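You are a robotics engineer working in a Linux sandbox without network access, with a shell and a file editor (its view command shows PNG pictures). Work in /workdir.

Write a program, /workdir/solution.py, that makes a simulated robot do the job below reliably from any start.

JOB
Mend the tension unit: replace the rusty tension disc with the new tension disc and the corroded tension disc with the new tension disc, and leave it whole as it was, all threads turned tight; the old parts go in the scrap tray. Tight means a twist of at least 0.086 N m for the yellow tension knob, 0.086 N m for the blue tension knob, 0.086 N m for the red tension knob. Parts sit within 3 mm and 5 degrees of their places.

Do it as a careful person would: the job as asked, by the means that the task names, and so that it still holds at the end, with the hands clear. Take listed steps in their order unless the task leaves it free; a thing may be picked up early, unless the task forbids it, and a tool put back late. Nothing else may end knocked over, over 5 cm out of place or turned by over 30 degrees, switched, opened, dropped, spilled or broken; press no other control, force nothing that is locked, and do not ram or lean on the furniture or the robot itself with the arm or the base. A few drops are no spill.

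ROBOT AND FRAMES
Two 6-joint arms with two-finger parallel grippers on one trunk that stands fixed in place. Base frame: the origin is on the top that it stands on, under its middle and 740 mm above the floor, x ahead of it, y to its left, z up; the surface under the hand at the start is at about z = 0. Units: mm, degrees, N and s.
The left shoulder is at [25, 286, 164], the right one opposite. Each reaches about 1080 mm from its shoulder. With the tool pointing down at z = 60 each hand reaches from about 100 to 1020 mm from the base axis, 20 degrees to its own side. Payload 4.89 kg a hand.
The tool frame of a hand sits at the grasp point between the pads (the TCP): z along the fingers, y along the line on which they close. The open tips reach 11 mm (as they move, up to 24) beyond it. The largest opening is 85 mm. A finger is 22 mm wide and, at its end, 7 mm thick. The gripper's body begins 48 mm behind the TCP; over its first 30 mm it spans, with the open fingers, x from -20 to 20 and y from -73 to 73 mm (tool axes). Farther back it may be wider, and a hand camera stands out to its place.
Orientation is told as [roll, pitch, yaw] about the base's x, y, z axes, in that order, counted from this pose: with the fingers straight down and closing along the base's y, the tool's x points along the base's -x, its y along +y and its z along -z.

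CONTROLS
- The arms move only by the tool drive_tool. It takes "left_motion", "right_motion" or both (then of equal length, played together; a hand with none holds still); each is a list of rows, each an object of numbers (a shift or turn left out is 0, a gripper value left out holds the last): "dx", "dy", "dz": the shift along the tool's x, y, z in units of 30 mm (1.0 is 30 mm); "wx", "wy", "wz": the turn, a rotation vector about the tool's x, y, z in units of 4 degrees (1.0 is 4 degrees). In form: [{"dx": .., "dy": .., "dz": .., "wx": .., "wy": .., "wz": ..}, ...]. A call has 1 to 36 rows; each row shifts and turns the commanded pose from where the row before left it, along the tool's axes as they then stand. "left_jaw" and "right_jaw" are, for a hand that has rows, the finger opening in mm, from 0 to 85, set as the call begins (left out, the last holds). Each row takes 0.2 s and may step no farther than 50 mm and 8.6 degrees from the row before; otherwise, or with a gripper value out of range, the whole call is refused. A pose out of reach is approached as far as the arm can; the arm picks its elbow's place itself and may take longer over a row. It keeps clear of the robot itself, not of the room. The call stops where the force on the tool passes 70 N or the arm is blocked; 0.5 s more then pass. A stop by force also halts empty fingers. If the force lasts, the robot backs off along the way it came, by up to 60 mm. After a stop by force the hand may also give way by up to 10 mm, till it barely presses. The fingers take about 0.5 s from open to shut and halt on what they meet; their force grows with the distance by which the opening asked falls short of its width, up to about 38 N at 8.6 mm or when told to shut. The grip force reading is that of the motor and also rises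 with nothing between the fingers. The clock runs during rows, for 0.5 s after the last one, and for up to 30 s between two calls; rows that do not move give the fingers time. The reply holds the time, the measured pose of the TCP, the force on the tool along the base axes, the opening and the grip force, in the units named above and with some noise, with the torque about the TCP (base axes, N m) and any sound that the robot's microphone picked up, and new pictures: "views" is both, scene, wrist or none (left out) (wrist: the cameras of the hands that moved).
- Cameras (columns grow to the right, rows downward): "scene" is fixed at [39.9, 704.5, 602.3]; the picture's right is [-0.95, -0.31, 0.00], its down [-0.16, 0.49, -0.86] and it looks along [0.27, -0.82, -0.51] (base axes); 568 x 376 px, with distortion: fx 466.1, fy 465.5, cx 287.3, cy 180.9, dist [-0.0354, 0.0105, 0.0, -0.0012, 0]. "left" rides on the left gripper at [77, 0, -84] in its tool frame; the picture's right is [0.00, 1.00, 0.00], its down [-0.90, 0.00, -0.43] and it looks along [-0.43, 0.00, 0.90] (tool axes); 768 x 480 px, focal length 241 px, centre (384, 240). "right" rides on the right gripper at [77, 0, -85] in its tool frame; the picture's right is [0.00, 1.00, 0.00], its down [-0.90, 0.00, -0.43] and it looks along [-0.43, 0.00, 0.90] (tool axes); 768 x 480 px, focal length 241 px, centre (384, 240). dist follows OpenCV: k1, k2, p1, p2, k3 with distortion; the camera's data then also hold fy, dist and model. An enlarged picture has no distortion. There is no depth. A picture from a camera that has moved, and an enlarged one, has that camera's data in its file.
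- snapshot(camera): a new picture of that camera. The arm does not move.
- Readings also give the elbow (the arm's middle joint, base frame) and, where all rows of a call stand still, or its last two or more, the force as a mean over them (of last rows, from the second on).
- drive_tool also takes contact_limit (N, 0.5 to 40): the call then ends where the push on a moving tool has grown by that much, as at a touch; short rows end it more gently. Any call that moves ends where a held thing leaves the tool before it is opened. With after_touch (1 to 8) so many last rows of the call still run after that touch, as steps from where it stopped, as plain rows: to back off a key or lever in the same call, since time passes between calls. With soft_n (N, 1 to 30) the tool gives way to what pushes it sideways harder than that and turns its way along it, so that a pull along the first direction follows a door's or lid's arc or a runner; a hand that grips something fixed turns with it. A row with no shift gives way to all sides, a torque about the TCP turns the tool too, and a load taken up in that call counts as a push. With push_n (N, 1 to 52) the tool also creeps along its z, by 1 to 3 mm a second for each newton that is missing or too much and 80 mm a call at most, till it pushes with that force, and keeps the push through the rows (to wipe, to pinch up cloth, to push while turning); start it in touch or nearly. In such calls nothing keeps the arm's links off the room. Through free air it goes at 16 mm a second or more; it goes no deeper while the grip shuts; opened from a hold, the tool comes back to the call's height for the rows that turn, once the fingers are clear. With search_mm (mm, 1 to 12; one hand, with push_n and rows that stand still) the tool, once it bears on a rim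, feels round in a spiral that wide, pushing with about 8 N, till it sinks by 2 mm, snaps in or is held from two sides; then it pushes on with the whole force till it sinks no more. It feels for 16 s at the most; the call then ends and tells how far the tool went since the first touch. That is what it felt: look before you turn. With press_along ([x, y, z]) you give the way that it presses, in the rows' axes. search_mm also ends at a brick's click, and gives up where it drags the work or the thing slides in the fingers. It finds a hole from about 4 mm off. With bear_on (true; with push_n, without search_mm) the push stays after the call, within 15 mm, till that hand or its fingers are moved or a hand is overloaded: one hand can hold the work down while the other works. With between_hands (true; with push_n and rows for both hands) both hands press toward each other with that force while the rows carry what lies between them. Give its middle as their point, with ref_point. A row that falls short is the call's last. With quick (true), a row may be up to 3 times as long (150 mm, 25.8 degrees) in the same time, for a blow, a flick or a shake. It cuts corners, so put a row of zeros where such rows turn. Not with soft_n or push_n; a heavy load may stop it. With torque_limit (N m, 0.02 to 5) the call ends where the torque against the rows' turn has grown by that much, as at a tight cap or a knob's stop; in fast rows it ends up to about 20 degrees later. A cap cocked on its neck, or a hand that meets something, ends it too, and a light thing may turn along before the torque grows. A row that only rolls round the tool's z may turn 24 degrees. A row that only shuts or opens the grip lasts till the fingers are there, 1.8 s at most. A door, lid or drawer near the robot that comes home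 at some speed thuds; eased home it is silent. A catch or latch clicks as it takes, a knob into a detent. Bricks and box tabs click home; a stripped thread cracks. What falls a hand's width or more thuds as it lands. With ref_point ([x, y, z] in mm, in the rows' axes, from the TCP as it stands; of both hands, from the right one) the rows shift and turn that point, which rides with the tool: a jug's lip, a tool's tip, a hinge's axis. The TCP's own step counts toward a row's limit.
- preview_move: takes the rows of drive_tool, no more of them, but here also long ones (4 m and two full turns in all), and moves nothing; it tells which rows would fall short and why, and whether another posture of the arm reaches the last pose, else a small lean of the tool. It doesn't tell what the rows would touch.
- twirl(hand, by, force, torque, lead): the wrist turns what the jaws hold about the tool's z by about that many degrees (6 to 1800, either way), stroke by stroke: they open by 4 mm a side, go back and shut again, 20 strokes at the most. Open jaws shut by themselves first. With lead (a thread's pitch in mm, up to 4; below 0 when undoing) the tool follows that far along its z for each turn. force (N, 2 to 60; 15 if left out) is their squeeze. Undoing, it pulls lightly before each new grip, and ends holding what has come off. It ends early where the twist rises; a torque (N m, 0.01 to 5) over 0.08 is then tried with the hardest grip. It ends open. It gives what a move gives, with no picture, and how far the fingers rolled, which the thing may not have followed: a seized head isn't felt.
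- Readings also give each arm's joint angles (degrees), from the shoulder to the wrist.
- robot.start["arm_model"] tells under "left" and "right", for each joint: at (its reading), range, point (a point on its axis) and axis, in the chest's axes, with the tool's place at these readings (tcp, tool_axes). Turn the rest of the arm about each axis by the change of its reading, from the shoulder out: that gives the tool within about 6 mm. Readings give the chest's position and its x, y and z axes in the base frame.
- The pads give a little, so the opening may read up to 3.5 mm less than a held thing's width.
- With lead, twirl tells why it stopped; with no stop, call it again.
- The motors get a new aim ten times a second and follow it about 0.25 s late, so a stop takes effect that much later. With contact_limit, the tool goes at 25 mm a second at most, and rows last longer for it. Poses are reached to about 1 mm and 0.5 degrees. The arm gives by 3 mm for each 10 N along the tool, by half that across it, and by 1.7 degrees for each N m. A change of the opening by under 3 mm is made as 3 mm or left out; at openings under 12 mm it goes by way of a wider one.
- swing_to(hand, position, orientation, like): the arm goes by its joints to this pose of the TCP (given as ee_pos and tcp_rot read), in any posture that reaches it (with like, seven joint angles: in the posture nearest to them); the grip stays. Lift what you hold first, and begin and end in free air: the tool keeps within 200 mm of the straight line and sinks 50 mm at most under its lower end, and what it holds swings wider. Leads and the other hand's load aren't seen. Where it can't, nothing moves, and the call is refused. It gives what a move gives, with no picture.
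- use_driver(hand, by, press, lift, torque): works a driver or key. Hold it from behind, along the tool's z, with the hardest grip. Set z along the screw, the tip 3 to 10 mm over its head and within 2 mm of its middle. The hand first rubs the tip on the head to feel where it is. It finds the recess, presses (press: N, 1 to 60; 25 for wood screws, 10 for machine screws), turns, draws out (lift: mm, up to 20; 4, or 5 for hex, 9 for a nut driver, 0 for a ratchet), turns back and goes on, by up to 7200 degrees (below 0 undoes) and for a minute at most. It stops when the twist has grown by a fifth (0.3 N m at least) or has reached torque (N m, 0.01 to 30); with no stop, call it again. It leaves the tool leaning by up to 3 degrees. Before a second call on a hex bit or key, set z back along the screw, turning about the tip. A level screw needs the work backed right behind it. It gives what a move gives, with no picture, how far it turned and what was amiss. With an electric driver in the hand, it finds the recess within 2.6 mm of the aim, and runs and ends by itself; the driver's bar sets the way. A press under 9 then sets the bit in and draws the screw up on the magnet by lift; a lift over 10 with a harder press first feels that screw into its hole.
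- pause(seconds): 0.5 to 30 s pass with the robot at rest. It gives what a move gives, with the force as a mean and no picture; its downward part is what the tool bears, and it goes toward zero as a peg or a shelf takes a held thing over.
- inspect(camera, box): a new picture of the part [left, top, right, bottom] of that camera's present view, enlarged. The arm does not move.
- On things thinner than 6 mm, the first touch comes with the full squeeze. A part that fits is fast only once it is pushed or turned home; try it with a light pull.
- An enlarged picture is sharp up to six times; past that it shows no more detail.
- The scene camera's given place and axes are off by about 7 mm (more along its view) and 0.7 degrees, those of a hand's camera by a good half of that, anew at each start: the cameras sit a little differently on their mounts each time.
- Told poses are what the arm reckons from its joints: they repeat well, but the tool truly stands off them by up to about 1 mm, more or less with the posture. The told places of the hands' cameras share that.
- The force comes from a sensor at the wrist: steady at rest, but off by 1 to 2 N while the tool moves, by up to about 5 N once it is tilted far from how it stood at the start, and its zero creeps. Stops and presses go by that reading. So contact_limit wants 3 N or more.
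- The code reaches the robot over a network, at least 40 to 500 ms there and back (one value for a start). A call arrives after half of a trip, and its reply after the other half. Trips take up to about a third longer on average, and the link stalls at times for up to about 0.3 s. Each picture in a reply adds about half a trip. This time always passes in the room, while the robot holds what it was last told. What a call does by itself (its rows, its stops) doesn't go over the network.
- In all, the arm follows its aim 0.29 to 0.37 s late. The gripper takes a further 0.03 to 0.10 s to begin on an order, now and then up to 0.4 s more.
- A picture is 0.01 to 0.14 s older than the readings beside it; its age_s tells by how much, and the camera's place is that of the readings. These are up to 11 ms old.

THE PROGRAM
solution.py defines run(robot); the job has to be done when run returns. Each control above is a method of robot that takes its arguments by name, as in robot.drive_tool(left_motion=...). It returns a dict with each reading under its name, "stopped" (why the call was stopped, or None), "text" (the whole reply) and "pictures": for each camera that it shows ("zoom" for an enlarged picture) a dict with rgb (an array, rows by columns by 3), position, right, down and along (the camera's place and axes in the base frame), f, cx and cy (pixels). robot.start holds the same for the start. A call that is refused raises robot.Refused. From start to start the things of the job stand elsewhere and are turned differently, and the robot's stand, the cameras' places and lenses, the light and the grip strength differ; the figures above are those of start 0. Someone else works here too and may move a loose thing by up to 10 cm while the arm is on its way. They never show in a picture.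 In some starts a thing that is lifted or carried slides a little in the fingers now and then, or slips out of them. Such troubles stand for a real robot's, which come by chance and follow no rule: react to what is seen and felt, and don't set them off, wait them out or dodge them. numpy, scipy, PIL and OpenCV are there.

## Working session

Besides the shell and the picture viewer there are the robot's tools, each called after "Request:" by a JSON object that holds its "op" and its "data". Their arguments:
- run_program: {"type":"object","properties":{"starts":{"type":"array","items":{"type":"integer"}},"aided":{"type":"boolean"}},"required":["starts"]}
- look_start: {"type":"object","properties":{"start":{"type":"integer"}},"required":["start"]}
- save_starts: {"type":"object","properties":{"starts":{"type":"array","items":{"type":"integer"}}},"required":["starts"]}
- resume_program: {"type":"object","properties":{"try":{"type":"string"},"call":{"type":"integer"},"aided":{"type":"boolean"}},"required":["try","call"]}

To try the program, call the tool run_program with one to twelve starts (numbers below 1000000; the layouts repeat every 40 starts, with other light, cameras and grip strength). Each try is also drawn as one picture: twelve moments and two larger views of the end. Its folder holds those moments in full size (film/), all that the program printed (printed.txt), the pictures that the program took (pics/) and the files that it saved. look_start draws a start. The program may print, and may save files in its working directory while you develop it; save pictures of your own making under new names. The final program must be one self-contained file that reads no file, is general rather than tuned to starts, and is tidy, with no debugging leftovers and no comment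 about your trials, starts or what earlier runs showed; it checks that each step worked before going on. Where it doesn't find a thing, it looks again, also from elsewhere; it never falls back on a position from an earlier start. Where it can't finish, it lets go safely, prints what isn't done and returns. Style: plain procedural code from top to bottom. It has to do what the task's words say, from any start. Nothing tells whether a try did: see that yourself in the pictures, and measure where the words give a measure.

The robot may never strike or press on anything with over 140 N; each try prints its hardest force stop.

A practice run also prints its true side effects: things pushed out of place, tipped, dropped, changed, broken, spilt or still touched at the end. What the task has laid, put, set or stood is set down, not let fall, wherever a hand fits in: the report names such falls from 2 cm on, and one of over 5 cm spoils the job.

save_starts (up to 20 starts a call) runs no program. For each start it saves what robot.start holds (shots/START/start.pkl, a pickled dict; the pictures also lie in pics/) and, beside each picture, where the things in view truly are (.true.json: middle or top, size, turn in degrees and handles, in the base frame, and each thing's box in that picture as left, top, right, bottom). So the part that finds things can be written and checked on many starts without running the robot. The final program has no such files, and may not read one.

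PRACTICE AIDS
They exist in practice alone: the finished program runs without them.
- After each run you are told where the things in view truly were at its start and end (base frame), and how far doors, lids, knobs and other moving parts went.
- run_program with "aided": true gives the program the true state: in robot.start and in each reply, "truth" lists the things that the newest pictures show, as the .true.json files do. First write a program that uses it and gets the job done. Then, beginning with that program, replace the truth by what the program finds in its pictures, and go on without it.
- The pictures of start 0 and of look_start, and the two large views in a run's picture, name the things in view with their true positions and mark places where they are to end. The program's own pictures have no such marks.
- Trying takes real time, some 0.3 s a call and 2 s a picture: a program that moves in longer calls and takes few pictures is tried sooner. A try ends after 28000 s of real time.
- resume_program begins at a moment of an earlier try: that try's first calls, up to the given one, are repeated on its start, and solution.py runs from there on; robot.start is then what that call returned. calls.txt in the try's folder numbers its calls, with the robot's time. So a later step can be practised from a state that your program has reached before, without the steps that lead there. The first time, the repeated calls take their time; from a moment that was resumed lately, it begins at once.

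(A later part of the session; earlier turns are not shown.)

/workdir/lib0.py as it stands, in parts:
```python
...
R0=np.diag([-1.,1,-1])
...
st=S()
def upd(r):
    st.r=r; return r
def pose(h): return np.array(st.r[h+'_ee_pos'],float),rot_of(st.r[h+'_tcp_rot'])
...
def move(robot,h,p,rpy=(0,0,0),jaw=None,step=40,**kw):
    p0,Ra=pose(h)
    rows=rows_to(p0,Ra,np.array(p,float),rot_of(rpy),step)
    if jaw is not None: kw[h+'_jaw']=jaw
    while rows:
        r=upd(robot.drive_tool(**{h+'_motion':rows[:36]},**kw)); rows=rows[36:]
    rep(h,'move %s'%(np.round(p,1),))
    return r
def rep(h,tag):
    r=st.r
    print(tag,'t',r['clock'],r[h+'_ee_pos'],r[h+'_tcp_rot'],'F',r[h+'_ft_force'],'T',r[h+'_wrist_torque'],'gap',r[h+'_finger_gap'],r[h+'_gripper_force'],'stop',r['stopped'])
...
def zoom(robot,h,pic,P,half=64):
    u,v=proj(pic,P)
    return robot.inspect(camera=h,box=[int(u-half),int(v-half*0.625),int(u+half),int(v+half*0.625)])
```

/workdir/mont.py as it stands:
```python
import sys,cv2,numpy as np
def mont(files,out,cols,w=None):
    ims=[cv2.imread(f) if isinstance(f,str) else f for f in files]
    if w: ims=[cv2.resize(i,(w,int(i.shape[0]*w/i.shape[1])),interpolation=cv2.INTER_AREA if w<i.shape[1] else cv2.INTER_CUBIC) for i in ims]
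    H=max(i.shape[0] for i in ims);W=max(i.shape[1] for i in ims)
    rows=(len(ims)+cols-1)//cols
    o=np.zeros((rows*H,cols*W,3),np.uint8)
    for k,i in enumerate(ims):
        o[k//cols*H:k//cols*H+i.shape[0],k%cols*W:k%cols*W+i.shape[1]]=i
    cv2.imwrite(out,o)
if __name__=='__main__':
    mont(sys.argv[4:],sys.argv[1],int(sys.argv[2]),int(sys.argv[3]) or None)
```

```bash
cd /workdir; ls runs; head -48 runs/004_start5/printed.txt | grep -v '^left_' | cut -c1-190; ls runs/004_start5/pics | grep png
```

```text
003_start5
004_start5
move [542.7 142.3 380. ] t 1.1 [542.5, 142.2, 380.3] [-0.1, 0.0, 0.0] F [-0.1, -0.6, -0.7] T [0.08, -0.02, -0.03] gap 85.1 0.0 stop None
move [ 479.1 -291.7  380. ] t 2.4 [479.4, -291.7, 380.0] [0.0, 0.0, 0.0] F [0.2, 0.3, -0.4] T [-0.06, 0.05, -0.02] gap 85.1 0.0 stop None
move [400 450 380] t 5.2 [399.9, 449.5, 380.1] [-0.2, -0.1, 0.0] F [0.6, -1.0, -0.5] T [0.17, 0.08, 0.0] gap 85.1 0.1 stop None
move [380 -60 330] t 7.6 [379.8, -59.4, 329.8] [-0.2, 0.0, 0.0] F [0.1, 0.2, 0.0] T [-0.05, 0.02, -0.01] gap 85.1 0.0 stop None
move [380 -60  50] t 10.1 [379.5, -59.6, 50.7] [-0.1, 0.1, 0.0] F [-0.1, 0.5, 0.6] T [-0.09, 0.0, 0.0] gap 85.1 0.1 stop None
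zero t 11.3 [379.6, -59.6, 50.7] [0.0, 0.0, 0.0] F [0.1, 0.3, 0.6] T [-0.07, 0.03, 0.01] gap 85.1 0.0 stop None
zero t 12.5 [379.6, -59.6, 50.7] [0.0, 0.0, 0.0] F [-0.2, 0.1, 0.5] T [-0.05, -0.01, 0.0] gap 85.1 0.0 stop None
zero t 13.8 [379.6, -59.6, 50.7] [0.0, 0.0, 0.0] F [-0.1, 0.1, 0.6] T [-0.03, -0.01, 0.01] gap 85.1 0.0 stop None
pause t 15.6 [379.6, -59.5, 50.7] [0.0, 0.0, 0.0] F [0.1, 0.8, 0.3] T [-0.13, 0.04, 0.01] gap 85.1 0.1 stop None
move [380 -60  50] t 16.9 [380.5, -60.4, 49.8] [0.0, 0.0, 0.0] F [0.3, 0.4, 0.3] T [-0.08, 0.05, 0.02] gap 85.1 0.1 stop None
move [380 -60  50] t 18.1 [379.9, -59.7, 49.6] [0.0, 0.0, 0.0] F [0.4, 0.4, 0.1] T [-0.07, 0.06, 0.01] gap 85.1 0.0 stop None
move [380 -60  50] t 19.3 [379.5, -59.8, 50.5] [0.0, 0.0, 0.0] F [0.4, 0.3, 0.0] T [-0.06, 0.05, 0.01] gap 85.1 0.0 stop None
move [380 -60  50] t 20.6 [381.0, -59.8, 49.6] [0.0, 0.0, 0.0] F [0.2, 0.2, -0.1] T [-0.03, 0.03, 0.01] gap 85.1 0.1 stop None
dx.2 t 21.8 [380.9, -59.8, 49.6] [0.0, 0.0, 0.0] F [0.1, 0.2, -0.1] T [-0.04, 0.01, 0.01] gap 85.1 0.0 stop None
dx.2 t 23.0 [379.7, -59.6, 49.5] [0.0, 0.0, 0.0] F [0.2, 0.0, 0.0] T [-0.01, 0.02, 0.0] gap 85.1 0.0 stop None
dx.2 t 24.3 [379.8, -59.7, 49.5] [0.0, 0.0, 0.0] F [0.3, -0.1, -0.1] T [0.0, 0.04, 0.0] gap 85.1 0.0 stop None
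dx.2 t 25.5 [379.8, -59.7, 49.5] [0.0, 0.0, 0.0] F [0.1, 0.2, -0.4] T [-0.03, 0.01, 0.0] gap 85.1 0.0 stop None
dx-.2 t 26.8 [379.8, -59.7, 49.5] [0.0, 0.0, 0.0] F [0.2, 0.2, -0.2] T [-0.03, 0.03, 0.0] gap 85.1 0.2 stop None
dx-.2 t 28.0 [379.8, -59.7, 49.5] [0.0, 0.0, 0.0] F [0.0, 0.0, 0.2] T [-0.01, 0.0, 0.0] gap 85.1 0.0 stop None
dx-.2 t 29.3 [379.8, -59.7, 49.5] [0.0, 0.0, 0.0] F [0.0, 0.3, 0.1] T [-0.05, 0.01, 0.0] gap 85.1 0.1 stop None
dx-.2 t 30.5 [379.8, -59.7, 49.5] [0.0, 0.0, 0.0] F [0.2, 0.2, 0.2] T [-0.03, 0.03, 0.0] gap 85.1 0.1 stop None
move [380 -60  38] t 31.8 [380.6, -60.9, 38.6] [0.0, 0.0, 0.0] F [-0.3, -0.1, 0.2] T [-0.01, -0.04, -0.01] gap 85.1 0.1 stop None
touch 85 t 37.0 [380.3, -60.9, 19.6] [0.0, 0.0, 0.0] F [0.3, 0.1, 0.8] T [-0.01, -0.01, 0.0] gap 85.1 0.0 stop stopped in row 22 (right hand): the force on the tool changed by as much as was
clock: 37.0
pause t 38.4 [380.2, -60.9, 19.6] [0.0, 0.0, 0.0] F [0.0, 0.1, 0.6] T [-0.03, -0.01, -0.01] gap 85.1 0.1 stop None
move [380 -60  38] t 40.3 [380.2, -59.5, 37.6] [0.0, 0.0, 0.0] F [0.0, 0.0, -0.1] T [-0.01, 0.0, -0.03] gap 60.4 0.1 stop None
touch 60 t 43.7 [380.2, -59.6, 27.6] [0.0, 0.0, 0.0] F [0.2, 0.4, 0.8] T [-0.08, 0.04, -0.01] gap 60.4 0.0 stop stopped in row 13 (right hand): the force on the tool changed by as much as wa
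clock: 43.7
pause t 45.0 [380.2, -59.6, 27.6] [0.0, 0.0, 0.0] F [0.1, 0.6, 0.7] T [-0.12, 0.02, -0.01] gap 60.4 0.0 stop None
move [380 -60  38] t 46.9 [380.2, -60.2, 37.8] [0.3, 0.0, 0.0] F [-0.4, 0.0, -0.4] T [-0.02, -0.06, 0.0] gap 40.5 0.0 stop None
touch 40 t 49.6 [380.0, -60.2, 31.4] [0.2, 0.0, 0.0] F [0.2, -0.1, 0.2] T [0.01, 0.02, 0.0] gap 40.5 0.2 stop stopped in row 9 (right hand): the force on the tool changed by as much as was a
clock: 49.6
pause t 50.9 [380.0, -60.2, 31.4] [0.3, 0.0, 0.0] F [-0.3, -0.1, 0.4] T [0.0, -0.01, -0.01] gap 40.5 0.0 stop None
move [380 -60  38] t 52.9 [380.3, -59.6, 37.7] [-0.3, 0.0, 0.0] F [0.0, 0.5, -0.2] T [-0.1, 0.01, -0.02] gap 30.4 0.0 stop None
touch 30 t 55.4 [380.5, -59.5, 32.4] [-0.2, 0.0, 0.0] F [0.3, -0.2, 0.6] T [0.01, 0.07, 0.0] gap 30.4 0.1 stop stopped in row 8 (right hand): the force on the tool changed by as much as was 
clock: 55.4
pause t 56.7 [380.5, -59.4, 32.4] [-0.3, 0.0, 0.0] F [0.0, -0.2, 0.5] T [0.01, 0.02, 0.01] gap 30.4 0.0 stop None
move [380 -60  38] t 58.0 [379.4, -60.2, 37.6] [0.3, -0.1, 0.0] F [0.6, 0.6, -0.5] T [-0.1, 0.1, -0.01] gap 24.3 0.1 stop None
touch 24 t 60.4 [379.5, -60.0, 32.9] [0.3, 0.0, 0.0] F [-0.2, 0.5, 0.4] T [-0.07, -0.05, 0.0] gap 24.3 0.1 stop stopped in row 8 (right hand): the force on the tool changed by as much as was
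clock: 60.4
pause t 61.7 [379.3, -60.0, 32.9] [0.3, -0.1, 0.0] F [-0.1, -0.1, 0.0] T [-0.01, -0.01, 0.0] gap 24.3 0.1 stop None
move [380 -60  38] t 63.6 [380.1, -60.4, 38.1] [-0.2, 0.0, 0.0] F [0.1, 0.2, 0.0] T [-0.06, 0.02, -0.02] gap 18.4 0.0 stop None
touch 18 t 66.0 [380.4, -60.3, 32.9] [-0.2, 0.0, 0.0] F [0.2, -0.3, 0.6] T [0.02, 0.04, -0.01] gap 18.4 0.0 stop stopped in row 8 (right hand): the force on the tool changed by as much as wa
clock: 66.0
pause t 67.3 [380.4, -60.3, 32.9] [-0.2, 0.0, 0.0] F [0.1, 0.3, 0.2] T [-0.07, 0.04, -0.01] gap 18.4 0.1 stop None
move [380 -60  38] t 69.2 [380.3, -60.4, 38.0] [-0.2, 0.0, 0.0] F [-0.4, 0.5, 0.4] T [-0.1, -0.04, -0.03] gap 0.0 25.1 stop None
touch 0 t 71.7 [379.8, -60.2, 32.7] [-0.2, 0.0, 0.0] F [-0.1, -0.2, 0.7] T [-0.01, -0.01, -0.02] gap 0.0 25.4 stop stopped in row 8 (right hand): the force on the tool changed by as much as 
clock: 71.7
000_left.png
000_right.png
000_scene.png
058_right.png
060_zoom.png
063_right.png
066_right.png
```

```bash
cd /workdir; tail -5 runs/004_start5/calls.txt; cat >> lib0.py <<'E'
def extra(r):
    return ' | '.join(l for l in r['text'].split('\n') if not l.startswith(('left_','right_','chest','clock')))
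def truth(r,name):
    t=r.get('truth')
    t=t['things'] if isinstance(t,dict) and 'things' in t else t
    return [(x['centre'],x['yaw'],x['tilt']) for x in t if name in x['name']]
E
cat lib0.py > solution.py; cat >> solution.py <<'E'
def run(robot):
    upd(robot.start); h='right'
    for k in range(8):
        r=upd(robot.twirl(hand=h,by=-720,force=20,lead=-1.0)); rep(h,'twirl'); print(extra(r))
        r=robot.snapshot(camera=h)
        if k==0: print(str(r['truth'])[:300])
        try: print(truth(r,'yellow'))
        except Exception as e: print(e)
        if st.r[h+'_finger_gap']<28: break
    p,_=pose(h)
    yaw=st.r[h+'_tcp_rot'][2]
    r=move(robot,h,p+[0,0,25],rpy=(0,0,yaw),views='wrist')
    robot.inspect(camera=h,box=[320,250,448,330])
    r=move(robot,h,[270,25,160],rpy=(0,0,yaw/2),views='wrist')
    r=move(robot,h,[240,25,130],rpy=(0,0,0),views='wrist')
    zoom(robot,h,r['pictures'][h],[270,25,75])
    zoom(robot,h,r['pictures'][h],[240,25,112])
E
```

```text
47 79.7 s inspect
48 106.5 s twirl
49 106.9 s snapshot
50 170.0 s twirl
51 170.3 s snapshot
```

Request:
{"op": "resume_program", "data": {"try": "004_start5", "call": 50, "aided": true}}

```text
start 5: the program ran to its end; ended at 274 s after 10 calls; force stops 0; side effects: tn knob0 is still touched; picture: runs/005_start5/film.png
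truly, at the start (base frame, mm): tension disc middle [370.0, -210.0, 23.0], turned -90.0 degrees; tension disc middle [270.0, 25.0, 59.0], turned -90.0 degrees; tension spring middle [270.0, 25.0, 70.0], turned -90.0 degrees; tension disc middle [270.0, -40.0, 55.0], turned -90.0 degrees; tension disc middle [270.0, -40.0, 59.0], turned -90.0 degrees; tension spring middle [270.0, -40.0, 70.0], turned -90.0 degrees; tension disc middle [370.0, -280.0, 23.0], turned -90.0 degrees; tension disc middle [270.0, -105.0, 59.0], turned -90.0 degrees; tension spring middle [270.0, -105.0, 70.0], turned -90.0 degrees; yellow tension knob middle [270.0, 25.0, 87.0], turned -90.0 degrees; blue tension knob middle [270.0, -40.0, 87.0], turned -90.0 degrees; red tension knob middle [270.0, -105.0, 87.0], turned -90.0 degrees; rusty tension disc middle [270.0, 25.0, 55.0], turned -90.0 degrees; corroded tension disc middle [270.0, -105.0, 55.0], turned -90.0 degrees; tray top [290.0, 175.0, 13.0], turned 0.0 degrees; tension unit leaflet middle [584.0, -61.0, 133.0], turned -86.0 degrees
truly, at the end (base frame, mm): tension disc middle [370.0, -210.0, 23.0], turned -90.0 degrees; tension disc middle [270.0, 25.0, 59.0], turned -90.0 degrees; tension spring middle [270.0, 25.0, 70.0], turned -90.0 degrees; tension disc middle [270.0, -40.0, 55.0], turned -90.0 degrees; tension disc middle [270.0, -40.0, 59.0], turned -90.0 degrees; tension spring middle [270.0, -40.0, 70.0], turned -90.0 degrees; tension disc middle [370.0, -280.0, 23.0], turned -90.0 degrees; tension disc middle [270.0, -105.0, 59.0], turned -90.0 degrees; tension spring middle [270.0, -105.0, 70.0], turned -90.0 degrees; yellow tension knob middle [268.0, 26.0, 129.0], turned -46.0 degrees; blue tension knob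 middle [270.0, -40.0, 87.0], turned -90.0 degrees; rusty tension disc middle [270.0, 25.0, 55.0], turned -90.0 degrees; corroded tension disc middle [270.0, -105.0, 55.0], turned -90.0 degrees; tray top [290.0, 175.0, 13.0], turned 0.0 degrees; tension bracket middle [270.0, -40.0, 50.0], turned -90.0 degrees; repair board middle [310.0, -40.0, 15.0], turned -90.0 degrees
twirl t 234.2 [270.1, 25.1, 109.6] [0.8, 0.0, -160.9] F [0.2, 0.1, -0.3] T [-0.05, 0.04, 0.01] gap 37.6 0.0 stop None
fingers rolled: -720.0 | strokes: 5
[{'name': 'tension disc', 'centre': [370.0, -210.0, 23.0], 'size': [30.0, 30.0, 4.0], 'yaw': -90.0, 'tilt': 0, 'foot_top_z': [21.0, 25.0]}, {'name': 'tension disc', 'centre': [270.0, 25.0, 59.0], 'size': [30.0, 30.0, 4.0], 'yaw': -90.0, 'tilt': 0, 'foot_top_z': [57.0, 61.0]}, {'name': 'tension sprin
[([270.0, 25.0, 92.0], -71.0, 0)]
twirl t 267.3 [269.8, 25.0, 115.5] [0.6, -0.2, -160.9] F [0.2, 0.3, -0.8] T [-0.08, 0.04, -0.01] gap 24.9 33.9 stop it has come off its thread and is still held
fingers rolled: -360.0 | strokes: 3 | stopped: it has come off its thread and is still held
[([270.0, 25.0, 98.0], -72.0, 1)]
move [269.8  25.  140.5] t 269.0 [269.6, 24.5, 140.0] [0.2, 0.0, -160.9] F [0.0, 0.5, -0.7] T [-0.11, 0.02, -0.02] gap 24.9 33.9 stop None
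move [270  25 160] t 271.5 [269.1, 25.7, 146.5] [0.2, 0.1, -135.4] F [-0.1, -0.1, -0.4] T [-0.02, -0.01, 0.0] gap 24.9 33.0 stop None
move [240  25 130] t 272.9 [268.3, 25.8, 146.3] [0.2, 0.1, -135.5] F [0.3, 0.0, -0.7] T [-0.06, 0.05, 0.0] gap 24.9 33.7 stop None
```

```bash
cd /workdir; cat lib0.py > solution.py; cat >> solution.py <<'E'
def run(robot):
    upd(robot.start)
    for h in('left','right'):
        p,_=pose(h); move(robot,h,[p[0],p[1],380])
    move(robot,'left',[400,450,380])
    h='right'
    move(robot,h,[270,25,330])
    move(robot,h,[270,25,150])
    rng=np.random.default_rng(0)
    cmd=pose(h)[0].copy()
    log=[]
    def go(d,tag,n=1,z=0,**kw):
        nonlocal cmd
        p0=pose(h)[0]
        d=np.array(d,float); t=R0.T@d/30/n
        upd(robot.drive_tool(right_motion=[dict(dx=float(t[0]),dy=float(t[1]),dz=float(t[2]))]*n+[{}]*z,**kw))
        cmd=cmd+d; p=pose(h)[0]
        print(tag,np.round(d,1),'got',np.round(p-p0,1),'err',np.round(p-p0-d,1),'cum',np.round(p-cmd,1),st.r[h+'_tcp_rot'])
    for s in (0.1,0.3,0.5,1,2):
        for k in range(5): go([s,0,0],'x')
        for k in range(5): go([-s,0,0],'x')
    for k in range(6): go([0,0,-3],'z',n=3)
    for k in range(6): go([0,0,3],'z',n=3,z=3)
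    for k in range(6): go([0,0,-3],'zc',n=3,contact_limit=5)
    for k in range(6): go([0,0,20*(-1)**k],'z20',n=3)
E
```

```text
(no output)
```

Request:
{"op": "run_program", "data": {"starts": [5], "aided": true}}

```text
start 5: the program ran to its end; ended at 116 s after 79 calls; force stops 0; side effects: none; picture: runs/006_start5/film.png
truly, at the start (base frame, mm): tension disc middle [370.0, -210.0, 23.0], turned -90.0 degrees; tension disc middle [270.0, 25.0, 59.0], turned -90.0 degrees; tension spring middle [270.0, 25.0, 70.0], turned -90.0 degrees; tension disc middle [270.0, -40.0, 55.0], turned -90.0 degrees; tension disc middle [270.0, -40.0, 59.0], turned -90.0 degrees; tension spring middle [270.0, -40.0, 70.0], turned -90.0 degrees; tension disc middle [370.0, -280.0, 23.0], turned -90.0 degrees; tension disc middle [270.0, -105.0, 59.0], turned -90.0 degrees; tension spring middle [270.0, -105.0, 70.0], turned -90.0 degrees; yellow tension knob middle [270.0, 25.0, 87.0], turned -90.0 degrees; blue tension knob middle [270.0, -40.0, 87.0], turned -90.0 degrees; red tension knob middle [270.0, -105.0, 87.0], turned -90.0 degrees; rusty tension disc middle [270.0, 25.0, 55.0], turned -90.0 degrees; corroded tension disc middle [270.0, -105.0, 55.0], turned -90.0 degrees; tray top [290.0, 175.0, 13.0], turned 0.0 degrees; tension unit leaflet middle [584.0, -61.0, 133.0], turned -86.0 degrees
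truly, at the end (base frame, mm): tension disc middle [370.0, -210.0, 23.0], turned -90.0 degrees; tension disc middle [270.0, 25.0, 59.0], turned -90.0 degrees; tension spring middle [270.0, 25.0, 70.0], turned -90.0 degrees; tension disc middle [270.0, -40.0, 55.0], turned -90.0 degrees; tension disc middle [270.0, -40.0, 59.0], turned -90.0 degrees; tension spring middle [270.0, -40.0, 70.0], turned -90.0 degrees; tension disc middle [370.0, -280.0, 23.0], turned -90.0 degrees; tension disc middle [270.0, -105.0, 59.0], turned -90.0 degrees; tension spring middle [270.0, -105.0, 70.0], turned -90.0 degrees; yellow tension knob middle [270.0, 25.0, 87.0], turned -90.0 degrees; blue tension knob middle [270.0, -40.0, 87.0], turned -90.0 degrees; red tension knob middle [270.0, -105.0, 87.0], turned -90.0 degrees; rusty tension disc middle [270.0, 25.0, 55.0], turned -90.0 degrees; corroded tension disc middle [270.0, -105.0, 55.0], turned -90.0 degrees; tray top [290.0, 175.0, 13.0], turned 0.0 degrees; tension bracket middle [270.0, -40.0, 50.0], turned -90.0 degrees
 0.1 -0.5] [0.2, 0.1, 0.0]
x [-2.  0.  0.] got [-2.1  0.3 -0.2] err [-0.1  0.3 -0.2] cum [-0.4  0.4 -0.7] [0.2, 0.1, 0.0]
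x [-2.  0.  0.] got [-2.1  0.5  0. ] err [-0.1  0.5  0. ] cum [-0.5  0.9 -0.7] [0.2, 0.1, 0.0]
z [ 0.  0. -3.] got [ 0.1  0.  -3.2] err [ 0.1  0.  -0.2] cum [-0.4  0.9 -0.9] [0.2, 0.2, 0.0]
z [ 0.  0. -3.] got [ 0.  -0.1 -2.5] err [ 0.  -0.1  0.5] cum [-0.4  0.8 -0.4] [0.2, 0.1, 0.0]
z [ 0.  0. -3.] got [-0.1 -0.1 -3.1] err [-0.1 -0.1 -0.1] cum [-0.5  0.7 -0.5] [0.2, 0.2, 0.0]
z [ 0.  0. -3.] got [ 0.   0.1 -3.1] err [ 0.   0.1 -0.1] cum [-0.5  0.8 -0.6] [0.2, 0.2, 0.0]
z [ 0.  0. -3.] got [-0.2  0.1 -2.6] err [-0.2  0.1  0.4] cum [-0.7  0.9 -0.2] [0.2, 0.2, 0.0]
z [ 0.  0. -3.] got [ 0.2  0.  -2.9] err [0.2 0.  0.1] cum [-0.5  0.9 -0.1] [0.2, 0.1, 0.0]
z [0. 0. 3.] got [-0.1 -0.1  2.3] err [-0.1 -0.1 -0.7] cum [-0.6  0.8 -0.8] [0.2, 0.1, 0.0]
z [0. 0. 3.] got [-0.1 -0.1  3.3] err [-0.1 -0.1  0.3] cum [-0.7  0.7 -0.5] [0.2, 0.1, 0.0]
z [0. 0. 3.] got [0.  0.  2.8] err [ 0.   0.  -0.2] cum [-0.7  0.7 -0.7] [0.2, 0.1, 0.0]
z [0. 0. 3.] got [-0.2  0.1  3.1] err [-0.2  0.1  0.1] cum [-0.9  0.8 -0.6] [0.2, 0.1, 0.0]
z [0. 0. 3.] got [ 0.8 -0.2  2.8] err [ 0.8 -0.2 -0.2] cum [-0.1  0.6 -0.8] [0.2, 0.1, 0.0]
z [0. 0. 3.] got [-0.1  0.1  3.2] err [-0.1  0.1  0.2] cum [-0.2  0.7 -0.6] [0.2, 0.1, 0.0]
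zc [ 0.  0. -3.] got [ 0.  -0.2 -3. ] err [ 0.  -0.2  0. ] cum [-0.2  0.5 -0.6] [0.2, 0.2, 0.0]
zc [ 0.  0. -3.] got [ 0.1  0.1 -3. ] err [0.1 0.1 0. ] cum [-0.1  0.6 -0.6] [0.2, 0.1, 0.0]
zc [ 0.  0. -3.] got [-0.1 -0.1 -3. ] err [-0.1 -0.1  0. ] cum [-0.2  0.5 -0.6] [0.2, 0.1, 0.0]
zc [ 0.  0. -3.] got [ 0.   0.  -3.2] err [ 0.   0.  -0.2] cum [-0.2  0.5 -0.8] [0.2, 0.2, 0.0]
zc [ 0.  0. -3.] got [ 0.  -0.1 -2.8] err [ 0.  -0.1  0.2] cum [-0.2  0.4 -0.6] [0.2, 0.1, 0.0]
zc [ 0.  0. -3.] got [ 0.2  0.4 -3. ] err [0.2 0.4 0. ] cum [ 0.   0.8 -0.6] [0.2, 0.1, 0.0]
z20 [ 0.  0. 20.] got [-0.2  0.  20.1] err [-0.2  0.   0.1] cum [-0.2  0.8 -0.5] [0.2, 0.1, 0.0]
z20 [  0.   0. -20.] got [ -0.4  -0.5 -19.7] err [-0.4 -0.5  0.3] cum [-0.6  0.3 -0.2] [0.2, 0.1, 0.0]
z20 [ 0.  0. 20.] got [ 0.   0.1 19.5] err [ 0.   0.1 -0.5] cum [-0.6  0.4 -0.7] [0.2, 0.1, 0.0]
z20 [  0.   0. -20.] got [  0.1  -0.2 -19.2] err [ 0.1 -0.2  0.8] cum [-0.5  0.2  0.1] [0.2, 0.1, 0.0]
z20 [ 0.  0. 20.] got [-0.3  0.1 19.8] err [-0.3  0.1 -0.2] cum [-0.8  0.3 -0.1] [0.2, 0.1, 0.0]
z20 [  0.   0. -20.] got [  0.    0.1 -19.9] err [0.  0.1 0.1] cum [-0.8  0.4  0. ] [0.2, 0.1, 0.0]
```

```bash
cd /workdir; tail -n +6 $(ls -d runs/* | tail -1)/printed.txt; P=runs/005_start5/pics; ls $P | grep png
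```

```text
x [0.1 0.  0. ] got [-0.1 -0.2 -0.1] err [-0.2 -0.2 -0.1] cum [-0.2 -0.2 -0.1] [0.2, 0.1, 0.0]
x [0.1 0.  0. ] got [0. 0. 0.] err [-0.1  0.   0. ] cum [-0.3 -0.2 -0.1] [0.2, 0.1, 0.0]
x [0.1 0.  0. ] got [0. 0. 0.] err [-0.1  0.   0. ] cum [-0.4 -0.2 -0.1] [0.2, 0.1, 0.0]
x [0.1 0.  0. ] got [0. 0. 0.] err [-0.1  0.   0. ] cum [-0.5 -0.2 -0.1] [0.2, 0.1, 0.0]
x [0.1 0.  0. ] got [0. 0. 0.] err [-0.1  0.   0. ] cum [-0.6 -0.2 -0.1] [0.2, 0.1, 0.0]
x [-0.1  0.   0. ] got [0. 0. 0.] err [0.1 0.  0. ] cum [-0.5 -0.2 -0.1] [0.2, 0.1, 0.0]
x [-0.1  0.   0. ] got [0. 0. 0.] err [0.1 0.  0. ] cum [-0.4 -0.2 -0.1] [0.2, 0.1, 0.0]
x [-0.1  0.   0. ] got [0. 0. 0.] err [0.1 0.  0. ] cum [-0.3 -0.2 -0.1] [0.2, 0.1, 0.0]
x [-0.1  0.   0. ] got [0. 0. 0.] err [0.1 0.  0. ] cum [-0.2 -0.2 -0.1] [0.2, 0.1, 0.0]
x [-0.1  0.   0. ] got [0. 0. 0.] err [0.1 0.  0. ] cum [-0.1 -0.2 -0.1] [0.2, 0.1, 0.0]
x [0.3 0.  0. ] got [0. 0. 0.] err [-0.3  0.   0. ] cum [-0.4 -0.2 -0.1] [0.2, 0.1, 0.0]
x [0.3 0.  0. ] got [0. 0. 0.] err [-0.3  0.   0. ] cum [-0.7 -0.2 -0.1] [0.2, 0.1, 0.0]
x [0.3 0.  0. ] got [0. 0. 0.] err [-0.3  0.   0. ] cum [-1.  -0.2 -0.1] [0.2, 0.1, 0.0]
x [0.3 0.  0. ] got [ 1.2  1.  -0.1] err [ 0.9  1.  -0.1] cum [-0.1  0.8 -0.2] [0.2, 0.1, 0.0]
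x [0.3 0.  0. ] got [-0.1  0.   0.1] err [-0.4  0.   0.1] cum [-0.5  0.8 -0.1] [0.2, 0.1, 0.0]
x [-0.3  0.   0. ] got [0. 0. 0.] err [0.3 0.  0. ] cum [-0.2  0.8 -0.1] [0.2, 0.1, 0.0]
x [-0.3  0.   0. ] got [0. 0. 0.] err [0.3 0.  0. ] cum [ 0.1  0.8 -0.1] [0.2, 0.1, 0.0]
x [-0.3  0.   0. ] got [-0.7 -0.7  0.1] err [-0.4 -0.7  0.1] cum [-0.3  0.1  0. ] [0.2, 0.1, 0.0]
x [-0.3  0.   0. ] got [ 0.3  0.1 -0.1] err [ 0.6  0.1 -0.1] cum [ 0.3  0.2 -0.1] [0.2, 0.1, 0.0]
x [-0.3  0.   0. ] got [-1.2  0.4  0.1] err [-0.9  0.4  0.1] cum [-0.6  0.6  0. ] [0.2, 0.1, 0.0]
x [0.5 0.  0. ] got [0.2 0.  0. ] err [-0.3  0.   0. ] cum [-0.9  0.6  0. ] [0.2, 0.1, 0.0]
x [0.5 0.  0. ] got [ 1.1 -0.3 -0.1] err [ 0.6 -0.3 -0.1] cum [-0.3  0.3 -0.1] [0.2, 0.1, 0.0]
x [0.5 0.  0. ] got [-0.1  0.   0. ] err [-0.6  0.   0. ] cum [-0.9  0.3 -0.1] [0.2, 0.1, 0.0]
x [0.5 0.  0. ] got [ 1.1 -0.2  0. ] err [ 0.6 -0.2  0. ] cum [-0.3  0.1 -0.1] [0.2, 0.2, 0.0]
x [0.5 0.  0. ] got [0. 0. 0.] err [-0.5  0.   0. ] cum [-0.8  0.1 -0.1] [0.2, 0.1, 0.0]
x [-0.5  0.   0. ] got [0. 0. 0.] err [0.5 0.  0. ] cum [-0.3  0.1 -0.1] [0.2, 0.1, 0.0]
x [-0.5  0.   0. ] got [0. 0. 0.] err [0.5 0.  0. ] cum [ 0.2  0.1 -0.1] [0.2, 0.1, 0.0]
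x [-0.5  0.   0. ] got [-1.   0.3 -0.3] err [-0.5  0.3 -0.3] cum [-0.3  0.4 -0.4] [0.2, 0.1, 0.0]
x [-0.5  0.   0. ] got [ 0.   0.  -0.1] err [ 0.5  0.  -0.1] cum [ 0.2  0.4 -0.5] [0.2, 0.1, 0.0]
x [-0.5  0.   0. ] got [-0.9  0.1  0.1] err [-0.4  0.1  0.1] cum [-0.2  0.5 -0.4] [0.2, 0.1, 0.0]
x [1. 0. 0.] got [0.7 0.  0. ] err [-0.3  0.   0. ] cum [-0.5  0.5 -0.4] [0.2, 0.2, 0.0]
x [1. 0. 0.] got [ 1.2 -0.1  0. ] err [ 0.2 -0.1  0. ] cum [-0.3  0.4 -0.4] [0.2, 0.2, 0.0]
x [1. 0. 0.] got [ 1.  -0.4  0.1] err [ 0.  -0.4  0.1] cum [-0.3  0.  -0.3] [0.2, 0.2, 0.0]
x [1. 0. 0.] got [ 0.8  0.  -0.1] err [-0.2  0.  -0.1] cum [-0.5  0.  -0.4] [0.2, 0.2, 0.0]
x [1. 0. 0.] got [1.3 0.7 0. ] err [0.3 0.7 0. ] cum [-0.2  0.7 -0.4] [0.2, 0.2, 0.0]
x [-1.  0.  0.] got [-1.  -0.9  0. ] err [ 0.  -0.9  0. ] cum [-0.2 -0.2 -0.4] [0.2, 0.1, 0.0]
x [-1.  0.  0.] got [-1.1  0.5  0. ] err [-0.1  0.5  0. ] cum [-0.3  0.3 -0.4] [0.2, 0.1, 0.0]
x [-1.  0.  0.] got [-1.   0.  -0.1] err [ 0.   0.  -0.1] cum [-0.3  0.3 -0.5] [0.2, 0.1, 0.0]
x [-1.  0.  0.] got [-1.   0.2  0.2] err [0.  0.2 0.2] cum [-0.3  0.5 -0.3] [0.2, 0.1, 0.0]
x [-1.  0.  0.] got [-1.2  0.2 -0.2] err [-0.2  0.2 -0.2] cum [-0.5  0.7 -0.5] [0.2, 0.1, 0.0]
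x [2. 0. 0.] got [ 2.3 -0.2  0.2] err [ 0.3 -0.2  0.2] cum [-0.2  0.5 -0.3] [0.2, 0.2, 0.0]
x [2. 0. 0.] got [ 1.7 -0.5 -0.3] err [-0.3 -0.5 -0.3] cum [-0.5  0.  -0.6] [0.2, 0.2, 0.0]
x [2. 0. 0.] got [ 2.2  0.8 -0.1] err [ 0.2  0.8 -0.1] cum [-0.3  0.8 -0.7] [0.2, 0.2, 0.0]
x [2. 0. 0.] got [ 2.2 -0.4  0.1] err [ 0.2 -0.4  0.1] cum [-0.1  0.4 -0.6] [0.2, 0.2, 0.0]
x [2. 0. 0.] got [ 1.8 -0.2 -0.3] err [-0.2 -0.2 -0.3] cum [-0.3  0.2 -0.9] [0.2, 0.2, 0.0]
x [-2.  0.  0.] got [-2.   0.3  0.3] err [0.  0.3 0.3] cum [-0.3  0.5 -0.6] [0.2, 0.1, 0.0]
x [-2.  0.  0.] got [-1.9  0.6 -0.2] err [ 0.1  0.6 -0.2] cum [-0.2  1.1 -0.8] [0.2, 0.1, 0.0]
x [-2.  0.  0.] got [-2.1 -1.   0.3] err [-0.1 -1.   0.3] cum [-0.3  0.1 -0.5] [0.2, 0.1, 0.0]
x [-2.  0.  0.] got [-2.1  0.3 -0.2] err [-0.1  0.3 -0.2] cum [-0.4  0.4 -0.7] [0.2, 0.1, 0.0]
x [-2.  0.  0.] got [-2.1  0.5  0. ] err [-0.1  0.5  0. ] cum [-0.5  0.9 -0.7] [0.2, 0.1, 0.0]
z [ 0.  0. -3.] got [ 0.1  0.  -3.2] err [ 0.1  0.  -0.2] cum [-0.4  0.9 -0.9] [0.2, 0.2, 0.0]
z [ 0.  0. -3.] got [ 0.  -0.1 -2.5] err [ 0.  -0.1  0.5] cum [-0.4  0.8 -0.4] [0.2, 0.1, 0.0]
z [ 0.  0. -3.] got [-0.1 -0.1 -3.1] err [-0.1 -0.1 -0.1] cum [-0.5  0.7 -0.5] [0.2, 0.2, 0.0]
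z [ 0.  0. -3.] got [ 0.   0.1 -3.1] err [ 0.   0.1 -0.1] cum [-0.5  0.8 -0.6] [0.2, 0.2, 0.0]
z [ 0.  0. -3.] got [-0.2  0.1 -2.6] err [-0.2  0.1  0.4] cum [-0.7  0.9 -0.2] [0.2, 0.2, 0.0]
z [ 0.  0. -3.] got [ 0.2  0.  -2.9] err [0.2 0.  0.1] cum [-0.5  0.9 -0.1] [0.2, 0.1, 0.0]
z [0. 0. 3.] got [-0.1 -0.1  2.3] err [-0.1 -0.1 -0.7] cum [-0.6  0.8 -0.8] [0.2, 0.1, 0.0]
z [0. 0. 3.] got [-0.1 -0.1  3.3] err [-0.1 -0.1  0.3] cum [-0.7  0.7 -0.5] [0.2, 0.1, 0.0]
z [0. 0. 3.] got [0.  0.  2.8] err [ 0.   0.  -0.2] cum [-0.7  0.7 -0.7] [0.2, 0.1, 0.0]
z [0. 0. 3.] got [-0.2  0.1  3.1] err [-0.2  0.1  0.1] cum [-0.9  0.8 -0.6] [0.2, 0.1, 0.0]
z [0. 0. 3.] got [ 0.8 -0.2  2.8] err [ 0.8 -0.2 -0.2] cum [-0.1  0.6 -0.8] [0.2, 0.1, 0.0]
z [0. 0. 3.] got [-0.1  0.1  3.2] err [-0.1  0.1  0.2] cum [-0.2  0.7 -0.6] [0.2, 0.1, 0.0]
zc [ 0.  0. -3.] got [ 0.  -0.2 -3. ] err [ 0.  -0.2  0. ] cum [-0.2  0.5 -0.6] [0.2, 0.2, 0.0]
zc [ 0.  0. -3.] got [ 0.1  0.1 -3. ] err [0.1 0.1 0. ] cum [-0.1  0.6 -0.6] [0.2, 0.1, 0.0]
zc [ 0.  0. -3.] got [-0.1 -0.1 -3. ] err [-0.1 -0.1  0. ] cum [-0.2  0.5 -0.6] [0.2, 0.1, 0.0]
zc [ 0.  0. -3.] got [ 0.   0.  -3.2] err [ 0.   0.  -0.2] cum [-0.2  0.5 -0.8] [0.2, 0.2, 0.0]
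zc [ 0.  0. -3.] got [ 0.  -0.1 -2.8] err [ 0.  -0.1  0.2] cum [-0.2  0.4 -0.6] [0.2, 0.1, 0.0]
zc [ 0.  0. -3.] got [ 0.2  0.4 -3. ] err [0.2 0.4 0. ] cum [ 0.   0.8 -0.6] [0.2, 0.1, 0.0]
z20 [ 0.  0. 20.] got [-0.2  0.  20.1] err [-0.2  0.   0.1] cum [-0.2  0.8 -0.5] [0.2, 0.1, 0.0]
z20 [  0.   0. -20.] got [ -0.4  -0.5 -19.7] err [-0.4 -0.5  0.3] cum [-0.6  0.3 -0.2] [0.2, 0.1, 0.0]
z20 [ 0.  0. 20.] got [ 0.   0.1 19.5] err [ 0.   0.1 -0.5] cum [-0.6  0.4 -0.7] [0.2, 0.1, 0.0]
z20 [  0.   0. -20.] got [  0.1  -0.2 -19.2] err [ 0.1 -0.2  0.8] cum [-0.5  0.2  0.1] [0.2, 0.1, 0.0]
z20 [ 0.  0. 20.] got [-0.3  0.1 19.8] err [-0.3  0.1 -0.2] cum [-0.8  0.3 -0.1] [0.2, 0.1, 0.0]
z20 [  0.   0. -20.] got [  0.    0.1 -19.9] err [0.  0.1 0.1] cum [-0.8  0.4  0. ] [0.2, 0.1, 0.0]
069_right.png
072_right.png
073_right.png
074_zoom.png
075_right.png
076_right.png
077_zoom.png
078_zoom.png
```

```bash
cd /workdir; P=runs/005_start5/pics; python3 mont.py v/a.png 2 0 $P/072_right.png $P/074_zoom.png $P/076_right.png $P/077_zoom.png
```

```text
(no output)
```

View /workdir/v/a.png

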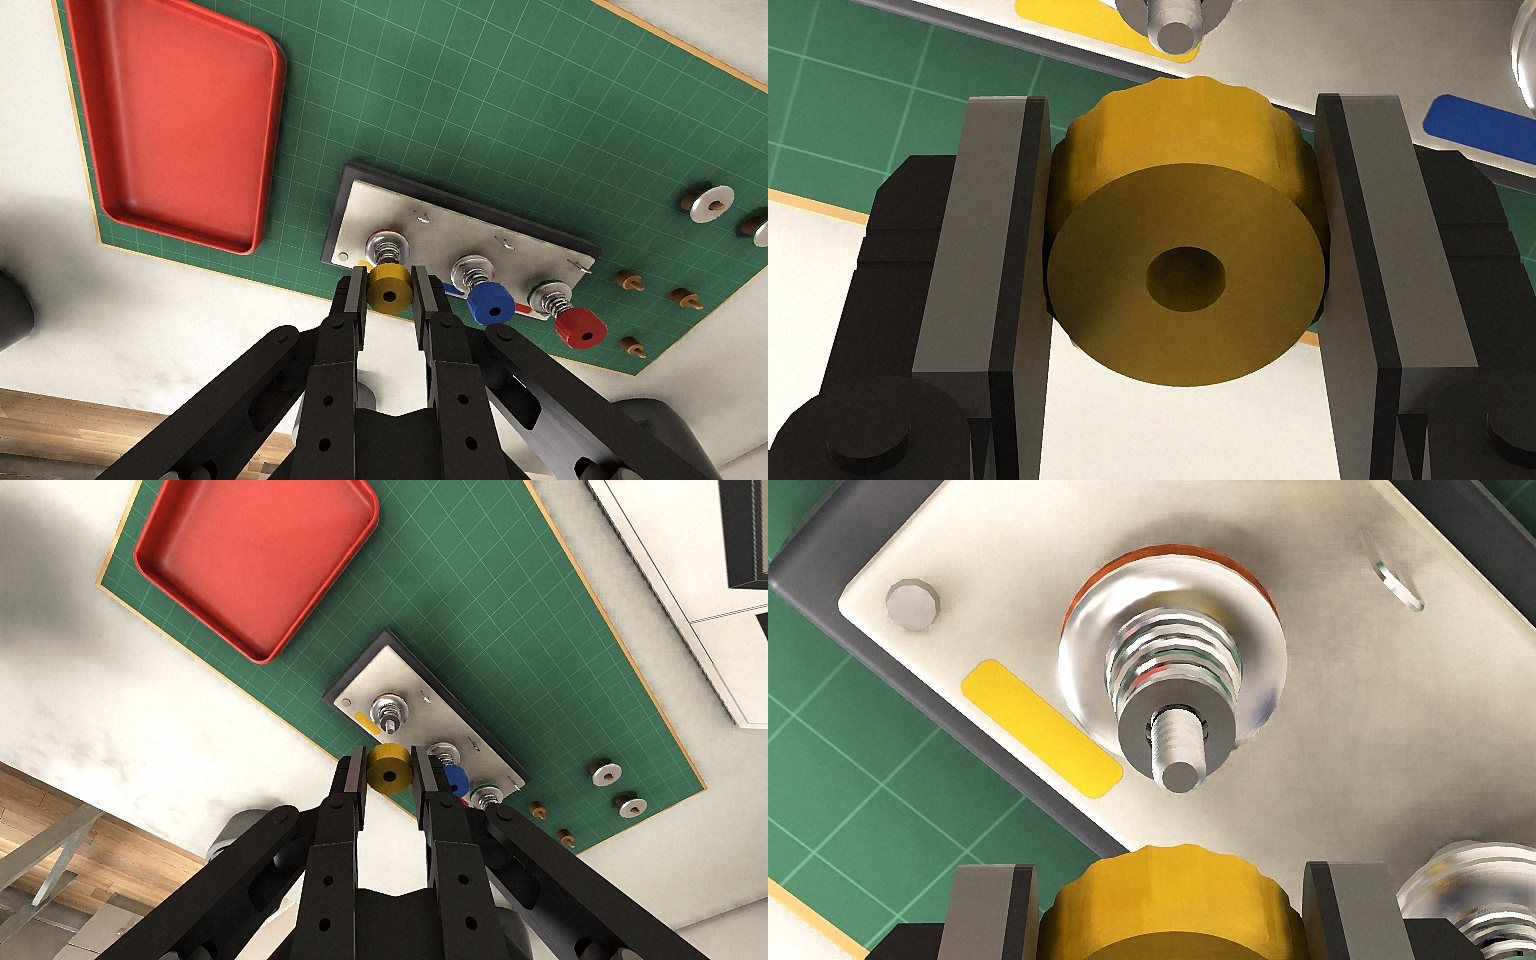

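```bash
cd /workdir; cat > lib1.py <<'E'
import numpy as np, cv2, pickle
from scipy.spatial.transform import Rotation as Rot
R0=np.diag([-1.,1,-1])
def rot_of(rpy): return Rot.from_euler('xyz',rpy,degrees=True).as_matrix()@R0
class S: pass
st=S(); st.aim={}; st.log=[]; st.h='right'
def pose(h=None):
    h=h or st.h
    return np.array(st.r[h+'_ee_pos'],float),rot_of(st.r[h+'_tcp_rot'])
def init(robot):
    st.robot=robot; st.r=robot.start
    for h in('left','right'): st.aim[h]=pose(h)
def extra(r):
    return ' | '.join(l for l in r['text'].split('\n') if not l.startswith(('left_','right_','chest','clock')))
def rep(tag):
    r=st.r;h=st.h
    print(tag,'t',r['clock'],r[h+'_ee_pos'],r[h+'_tcp_rot'],'F',r[h+'_ft_force'],'Tz',r[h+'_wrist_torque'][2],'gap',r[h+'_finger_gap'],r[h+'_gripper_force'],extra(r)[:150])
def send(h,rows,**kw):
    while rows:
        st.r=st.robot.drive_tool(**{h+'_motion':rows[:36]},**kw); rows=rows[36:]
        if st.r['stopped']:
            st.aim[h]=pose(h); break
    return st.r
def row(d,w): return dict(zip(('dx','dy','dz','wx','wy','wz'),[float(x) for x in np.r_[d/30,w/4]]))
def move(p,yaw=0,step=30,h=None,jaw=None,still=0,**kw):
    h=h or st.h
    p=np.array(p,float); p0,Ra=st.aim[h]; Rb=rot_of((0,0,yaw)) if yaw is not None else Ra
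    rv=Rot.from_matrix(Ra.T@Rb).as_rotvec()
    j7=st.r[h+'_joint angles'][6]; sg=1 if h=='right' else -1
    if abs(j7+sg*np.degrees(rv[2]))>172: rv=rv*(1-2*np.pi/np.linalg.norm(rv))
    n=int(max(1,np.ceil(np.linalg.norm(p-p0)/step),np.ceil(np.degrees(np.linalg.norm(rv))/8)))
    rows=[row((Ra@Rot.from_rotvec(rv*k/n).as_matrix()).T@(p-p0)/n,np.degrees(rv)/n) for k in range(n)]+[{}]*still
    if jaw is not None: kw[h+'_jaw']=jaw
    st.aim[h]=(p,Rb)
    return send(h,rows,**kw)
def settle(tol=0.3):
    h=st.h; p,R=st.aim[h]
    for k in range(10):
        q,Q=pose(); e=p-q; w=np.degrees(Rot.from_matrix(Q.T@R).as_rotvec())
        if np.abs(e).max()<tol+0.03*k and np.abs(w).max()<0.45: break
        send(h,[row(0.6*R.T@e,0.6*w*(np.abs(w)>0.25))])
    rep('settled %d %s'%(k,np.round(e,1)))
def jaw(g,n=3):
    send(st.h,[{}]*n,**{st.h+'_jaw':g}); rep('jaw %s'%g)
def proj(pic,P):
    d=np.array(P,float)-pic['position']
    z=d@pic['along']
    return np.array([pic['cx']+pic['f']*(d@pic['right'])/z,pic['cy']+pic['f']*(d@pic['down'])/z])
def cam():
    p,R=pose()
    return dict(position=p+R@[77,0,-85],right=R@[0,1,0],down=R@[-.903,0,-.43],along=R@[-.43,0,.903],f=241,cx=384,cy=240)
def zoom(P,tag,half=64):
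    u,v=proj(cam(),P)
    r=st.robot.inspect(camera=st.h,box=[int(u-half),int(v-half*0.625),int(u+half),int(v+half*0.625)])
    pic=r['pictures']['zoom']
    st.log.append(dict(tag=tag,pic=pic,pose=pose(),P=np.array(P,float),truth=r.get('truth'),gap=st.r[st.h+'_finger_gap']))
    cv2.imwrite('z%02d_%s.png'%(len(st.log),tag),pic['rgb'][...,::-1])
    near=sorted(r.get('truth') or [],key=lambda t:np.linalg.norm(np.array(t.get('centre',[0,0,0]))-P))[:2]
    print('   zoom',tag,[(t['name'][:12],t['centre'],t['yaw'],t['tilt']) for t in near if 'centre' in t])
    return pic
def dump(): pickle.dump(st.log,open('log.pkl','wb'))
def inhand(tag):
    p,R=pose(); zoom(p+R@[0,0,19],tag)
def twirl(**kw):
    st.r=st.robot.twirl(hand=st.h,**kw); st.aim[st.h]=pose(); rep('twirl'); return st.r
def touch(z,lim=4,step=1.5):
    p=st.aim[st.h][0]
    move([p[0],p[1],z],step=step,contact_limit=lim); rep('touch')
def up(z,step=8,**kw):
    p=st.aim[st.h][0]; move([p[0],p[1],z],yaw=None,step=step,**kw); rep('z%.1f'%z)
E
cat lib1.py > solution.py; cat >> solution.py <<'E'
def pick(xy,tip,width,tag):
    off={25:23.8,18:24,30:23.4}[width]
    move([*xy,135],jaw=width+10); 
    up(max(tip+45,0),step=15); settle(); zoom([*xy,tip+3],tag+'_before')
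    up(tip+off); settle(); jaw(width-9)
    up(135); inhand(tag+'_held')
def lay(xy,z,width,tag):
    move([*xy,135],step=20); up(z+20,step=15); inhand(tag+'_low'); touch(z-6); jaw(width+10); up(z+25); zoom([*xy,15],tag+'_laid'); up(135,step=20)
def fit(xy,z,width,tag):
    move([*xy,135],step=20); up(126); settle(); inhand(tag+'_over'); touch(z-4); jaw(width+10); up(135); zoom([*xy,70],tag+'_fitted')
def run(robot):
    init(robot)
    for h in('left','right'):
        p,_=pose(h); move([p[0],p[1],380],h=h)
    move([300,620,380],h='left')
    P=(270,25)
    move([*P,330]); move([*P,135],jaw=35); settle(); zoom([*P,90],'knob_before')
    up(106); settle()
    for k in range(8):
        r=twirl(by=-720,force=20,lead=-1.0)
        if r['stopped']: break
    up(135); move([*P,135],yaw=0); rep('back'); inhand('knob_held')
    lay((355,70),36,25,'knob')
    pick(P,66,18,'spring'); lay((355,20),38,18,'spring')
    pick(P,57.6,30,'upper'); lay((355,-35),33,30,'upper')
    pick(P,52,30,'rusty'); lay((260,175),37,30,'rusty')
    pick((370,-210),20,30,'new'); fit(P,76,30,'new')
    pick((355,-35),9.6,30,'upper2'); fit(P,81,30,'upper2')
    pick((355,20),14,18,'spring2'); fit(P,90,18,'spring2')
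    pick((355,70),12,25,'knob2')
    move([*P,135],step=20); up(126); settle(); inhand('knob_over'); touch(104); inhand('knob_on')
    dump()
E
```

```text
(no output)
```

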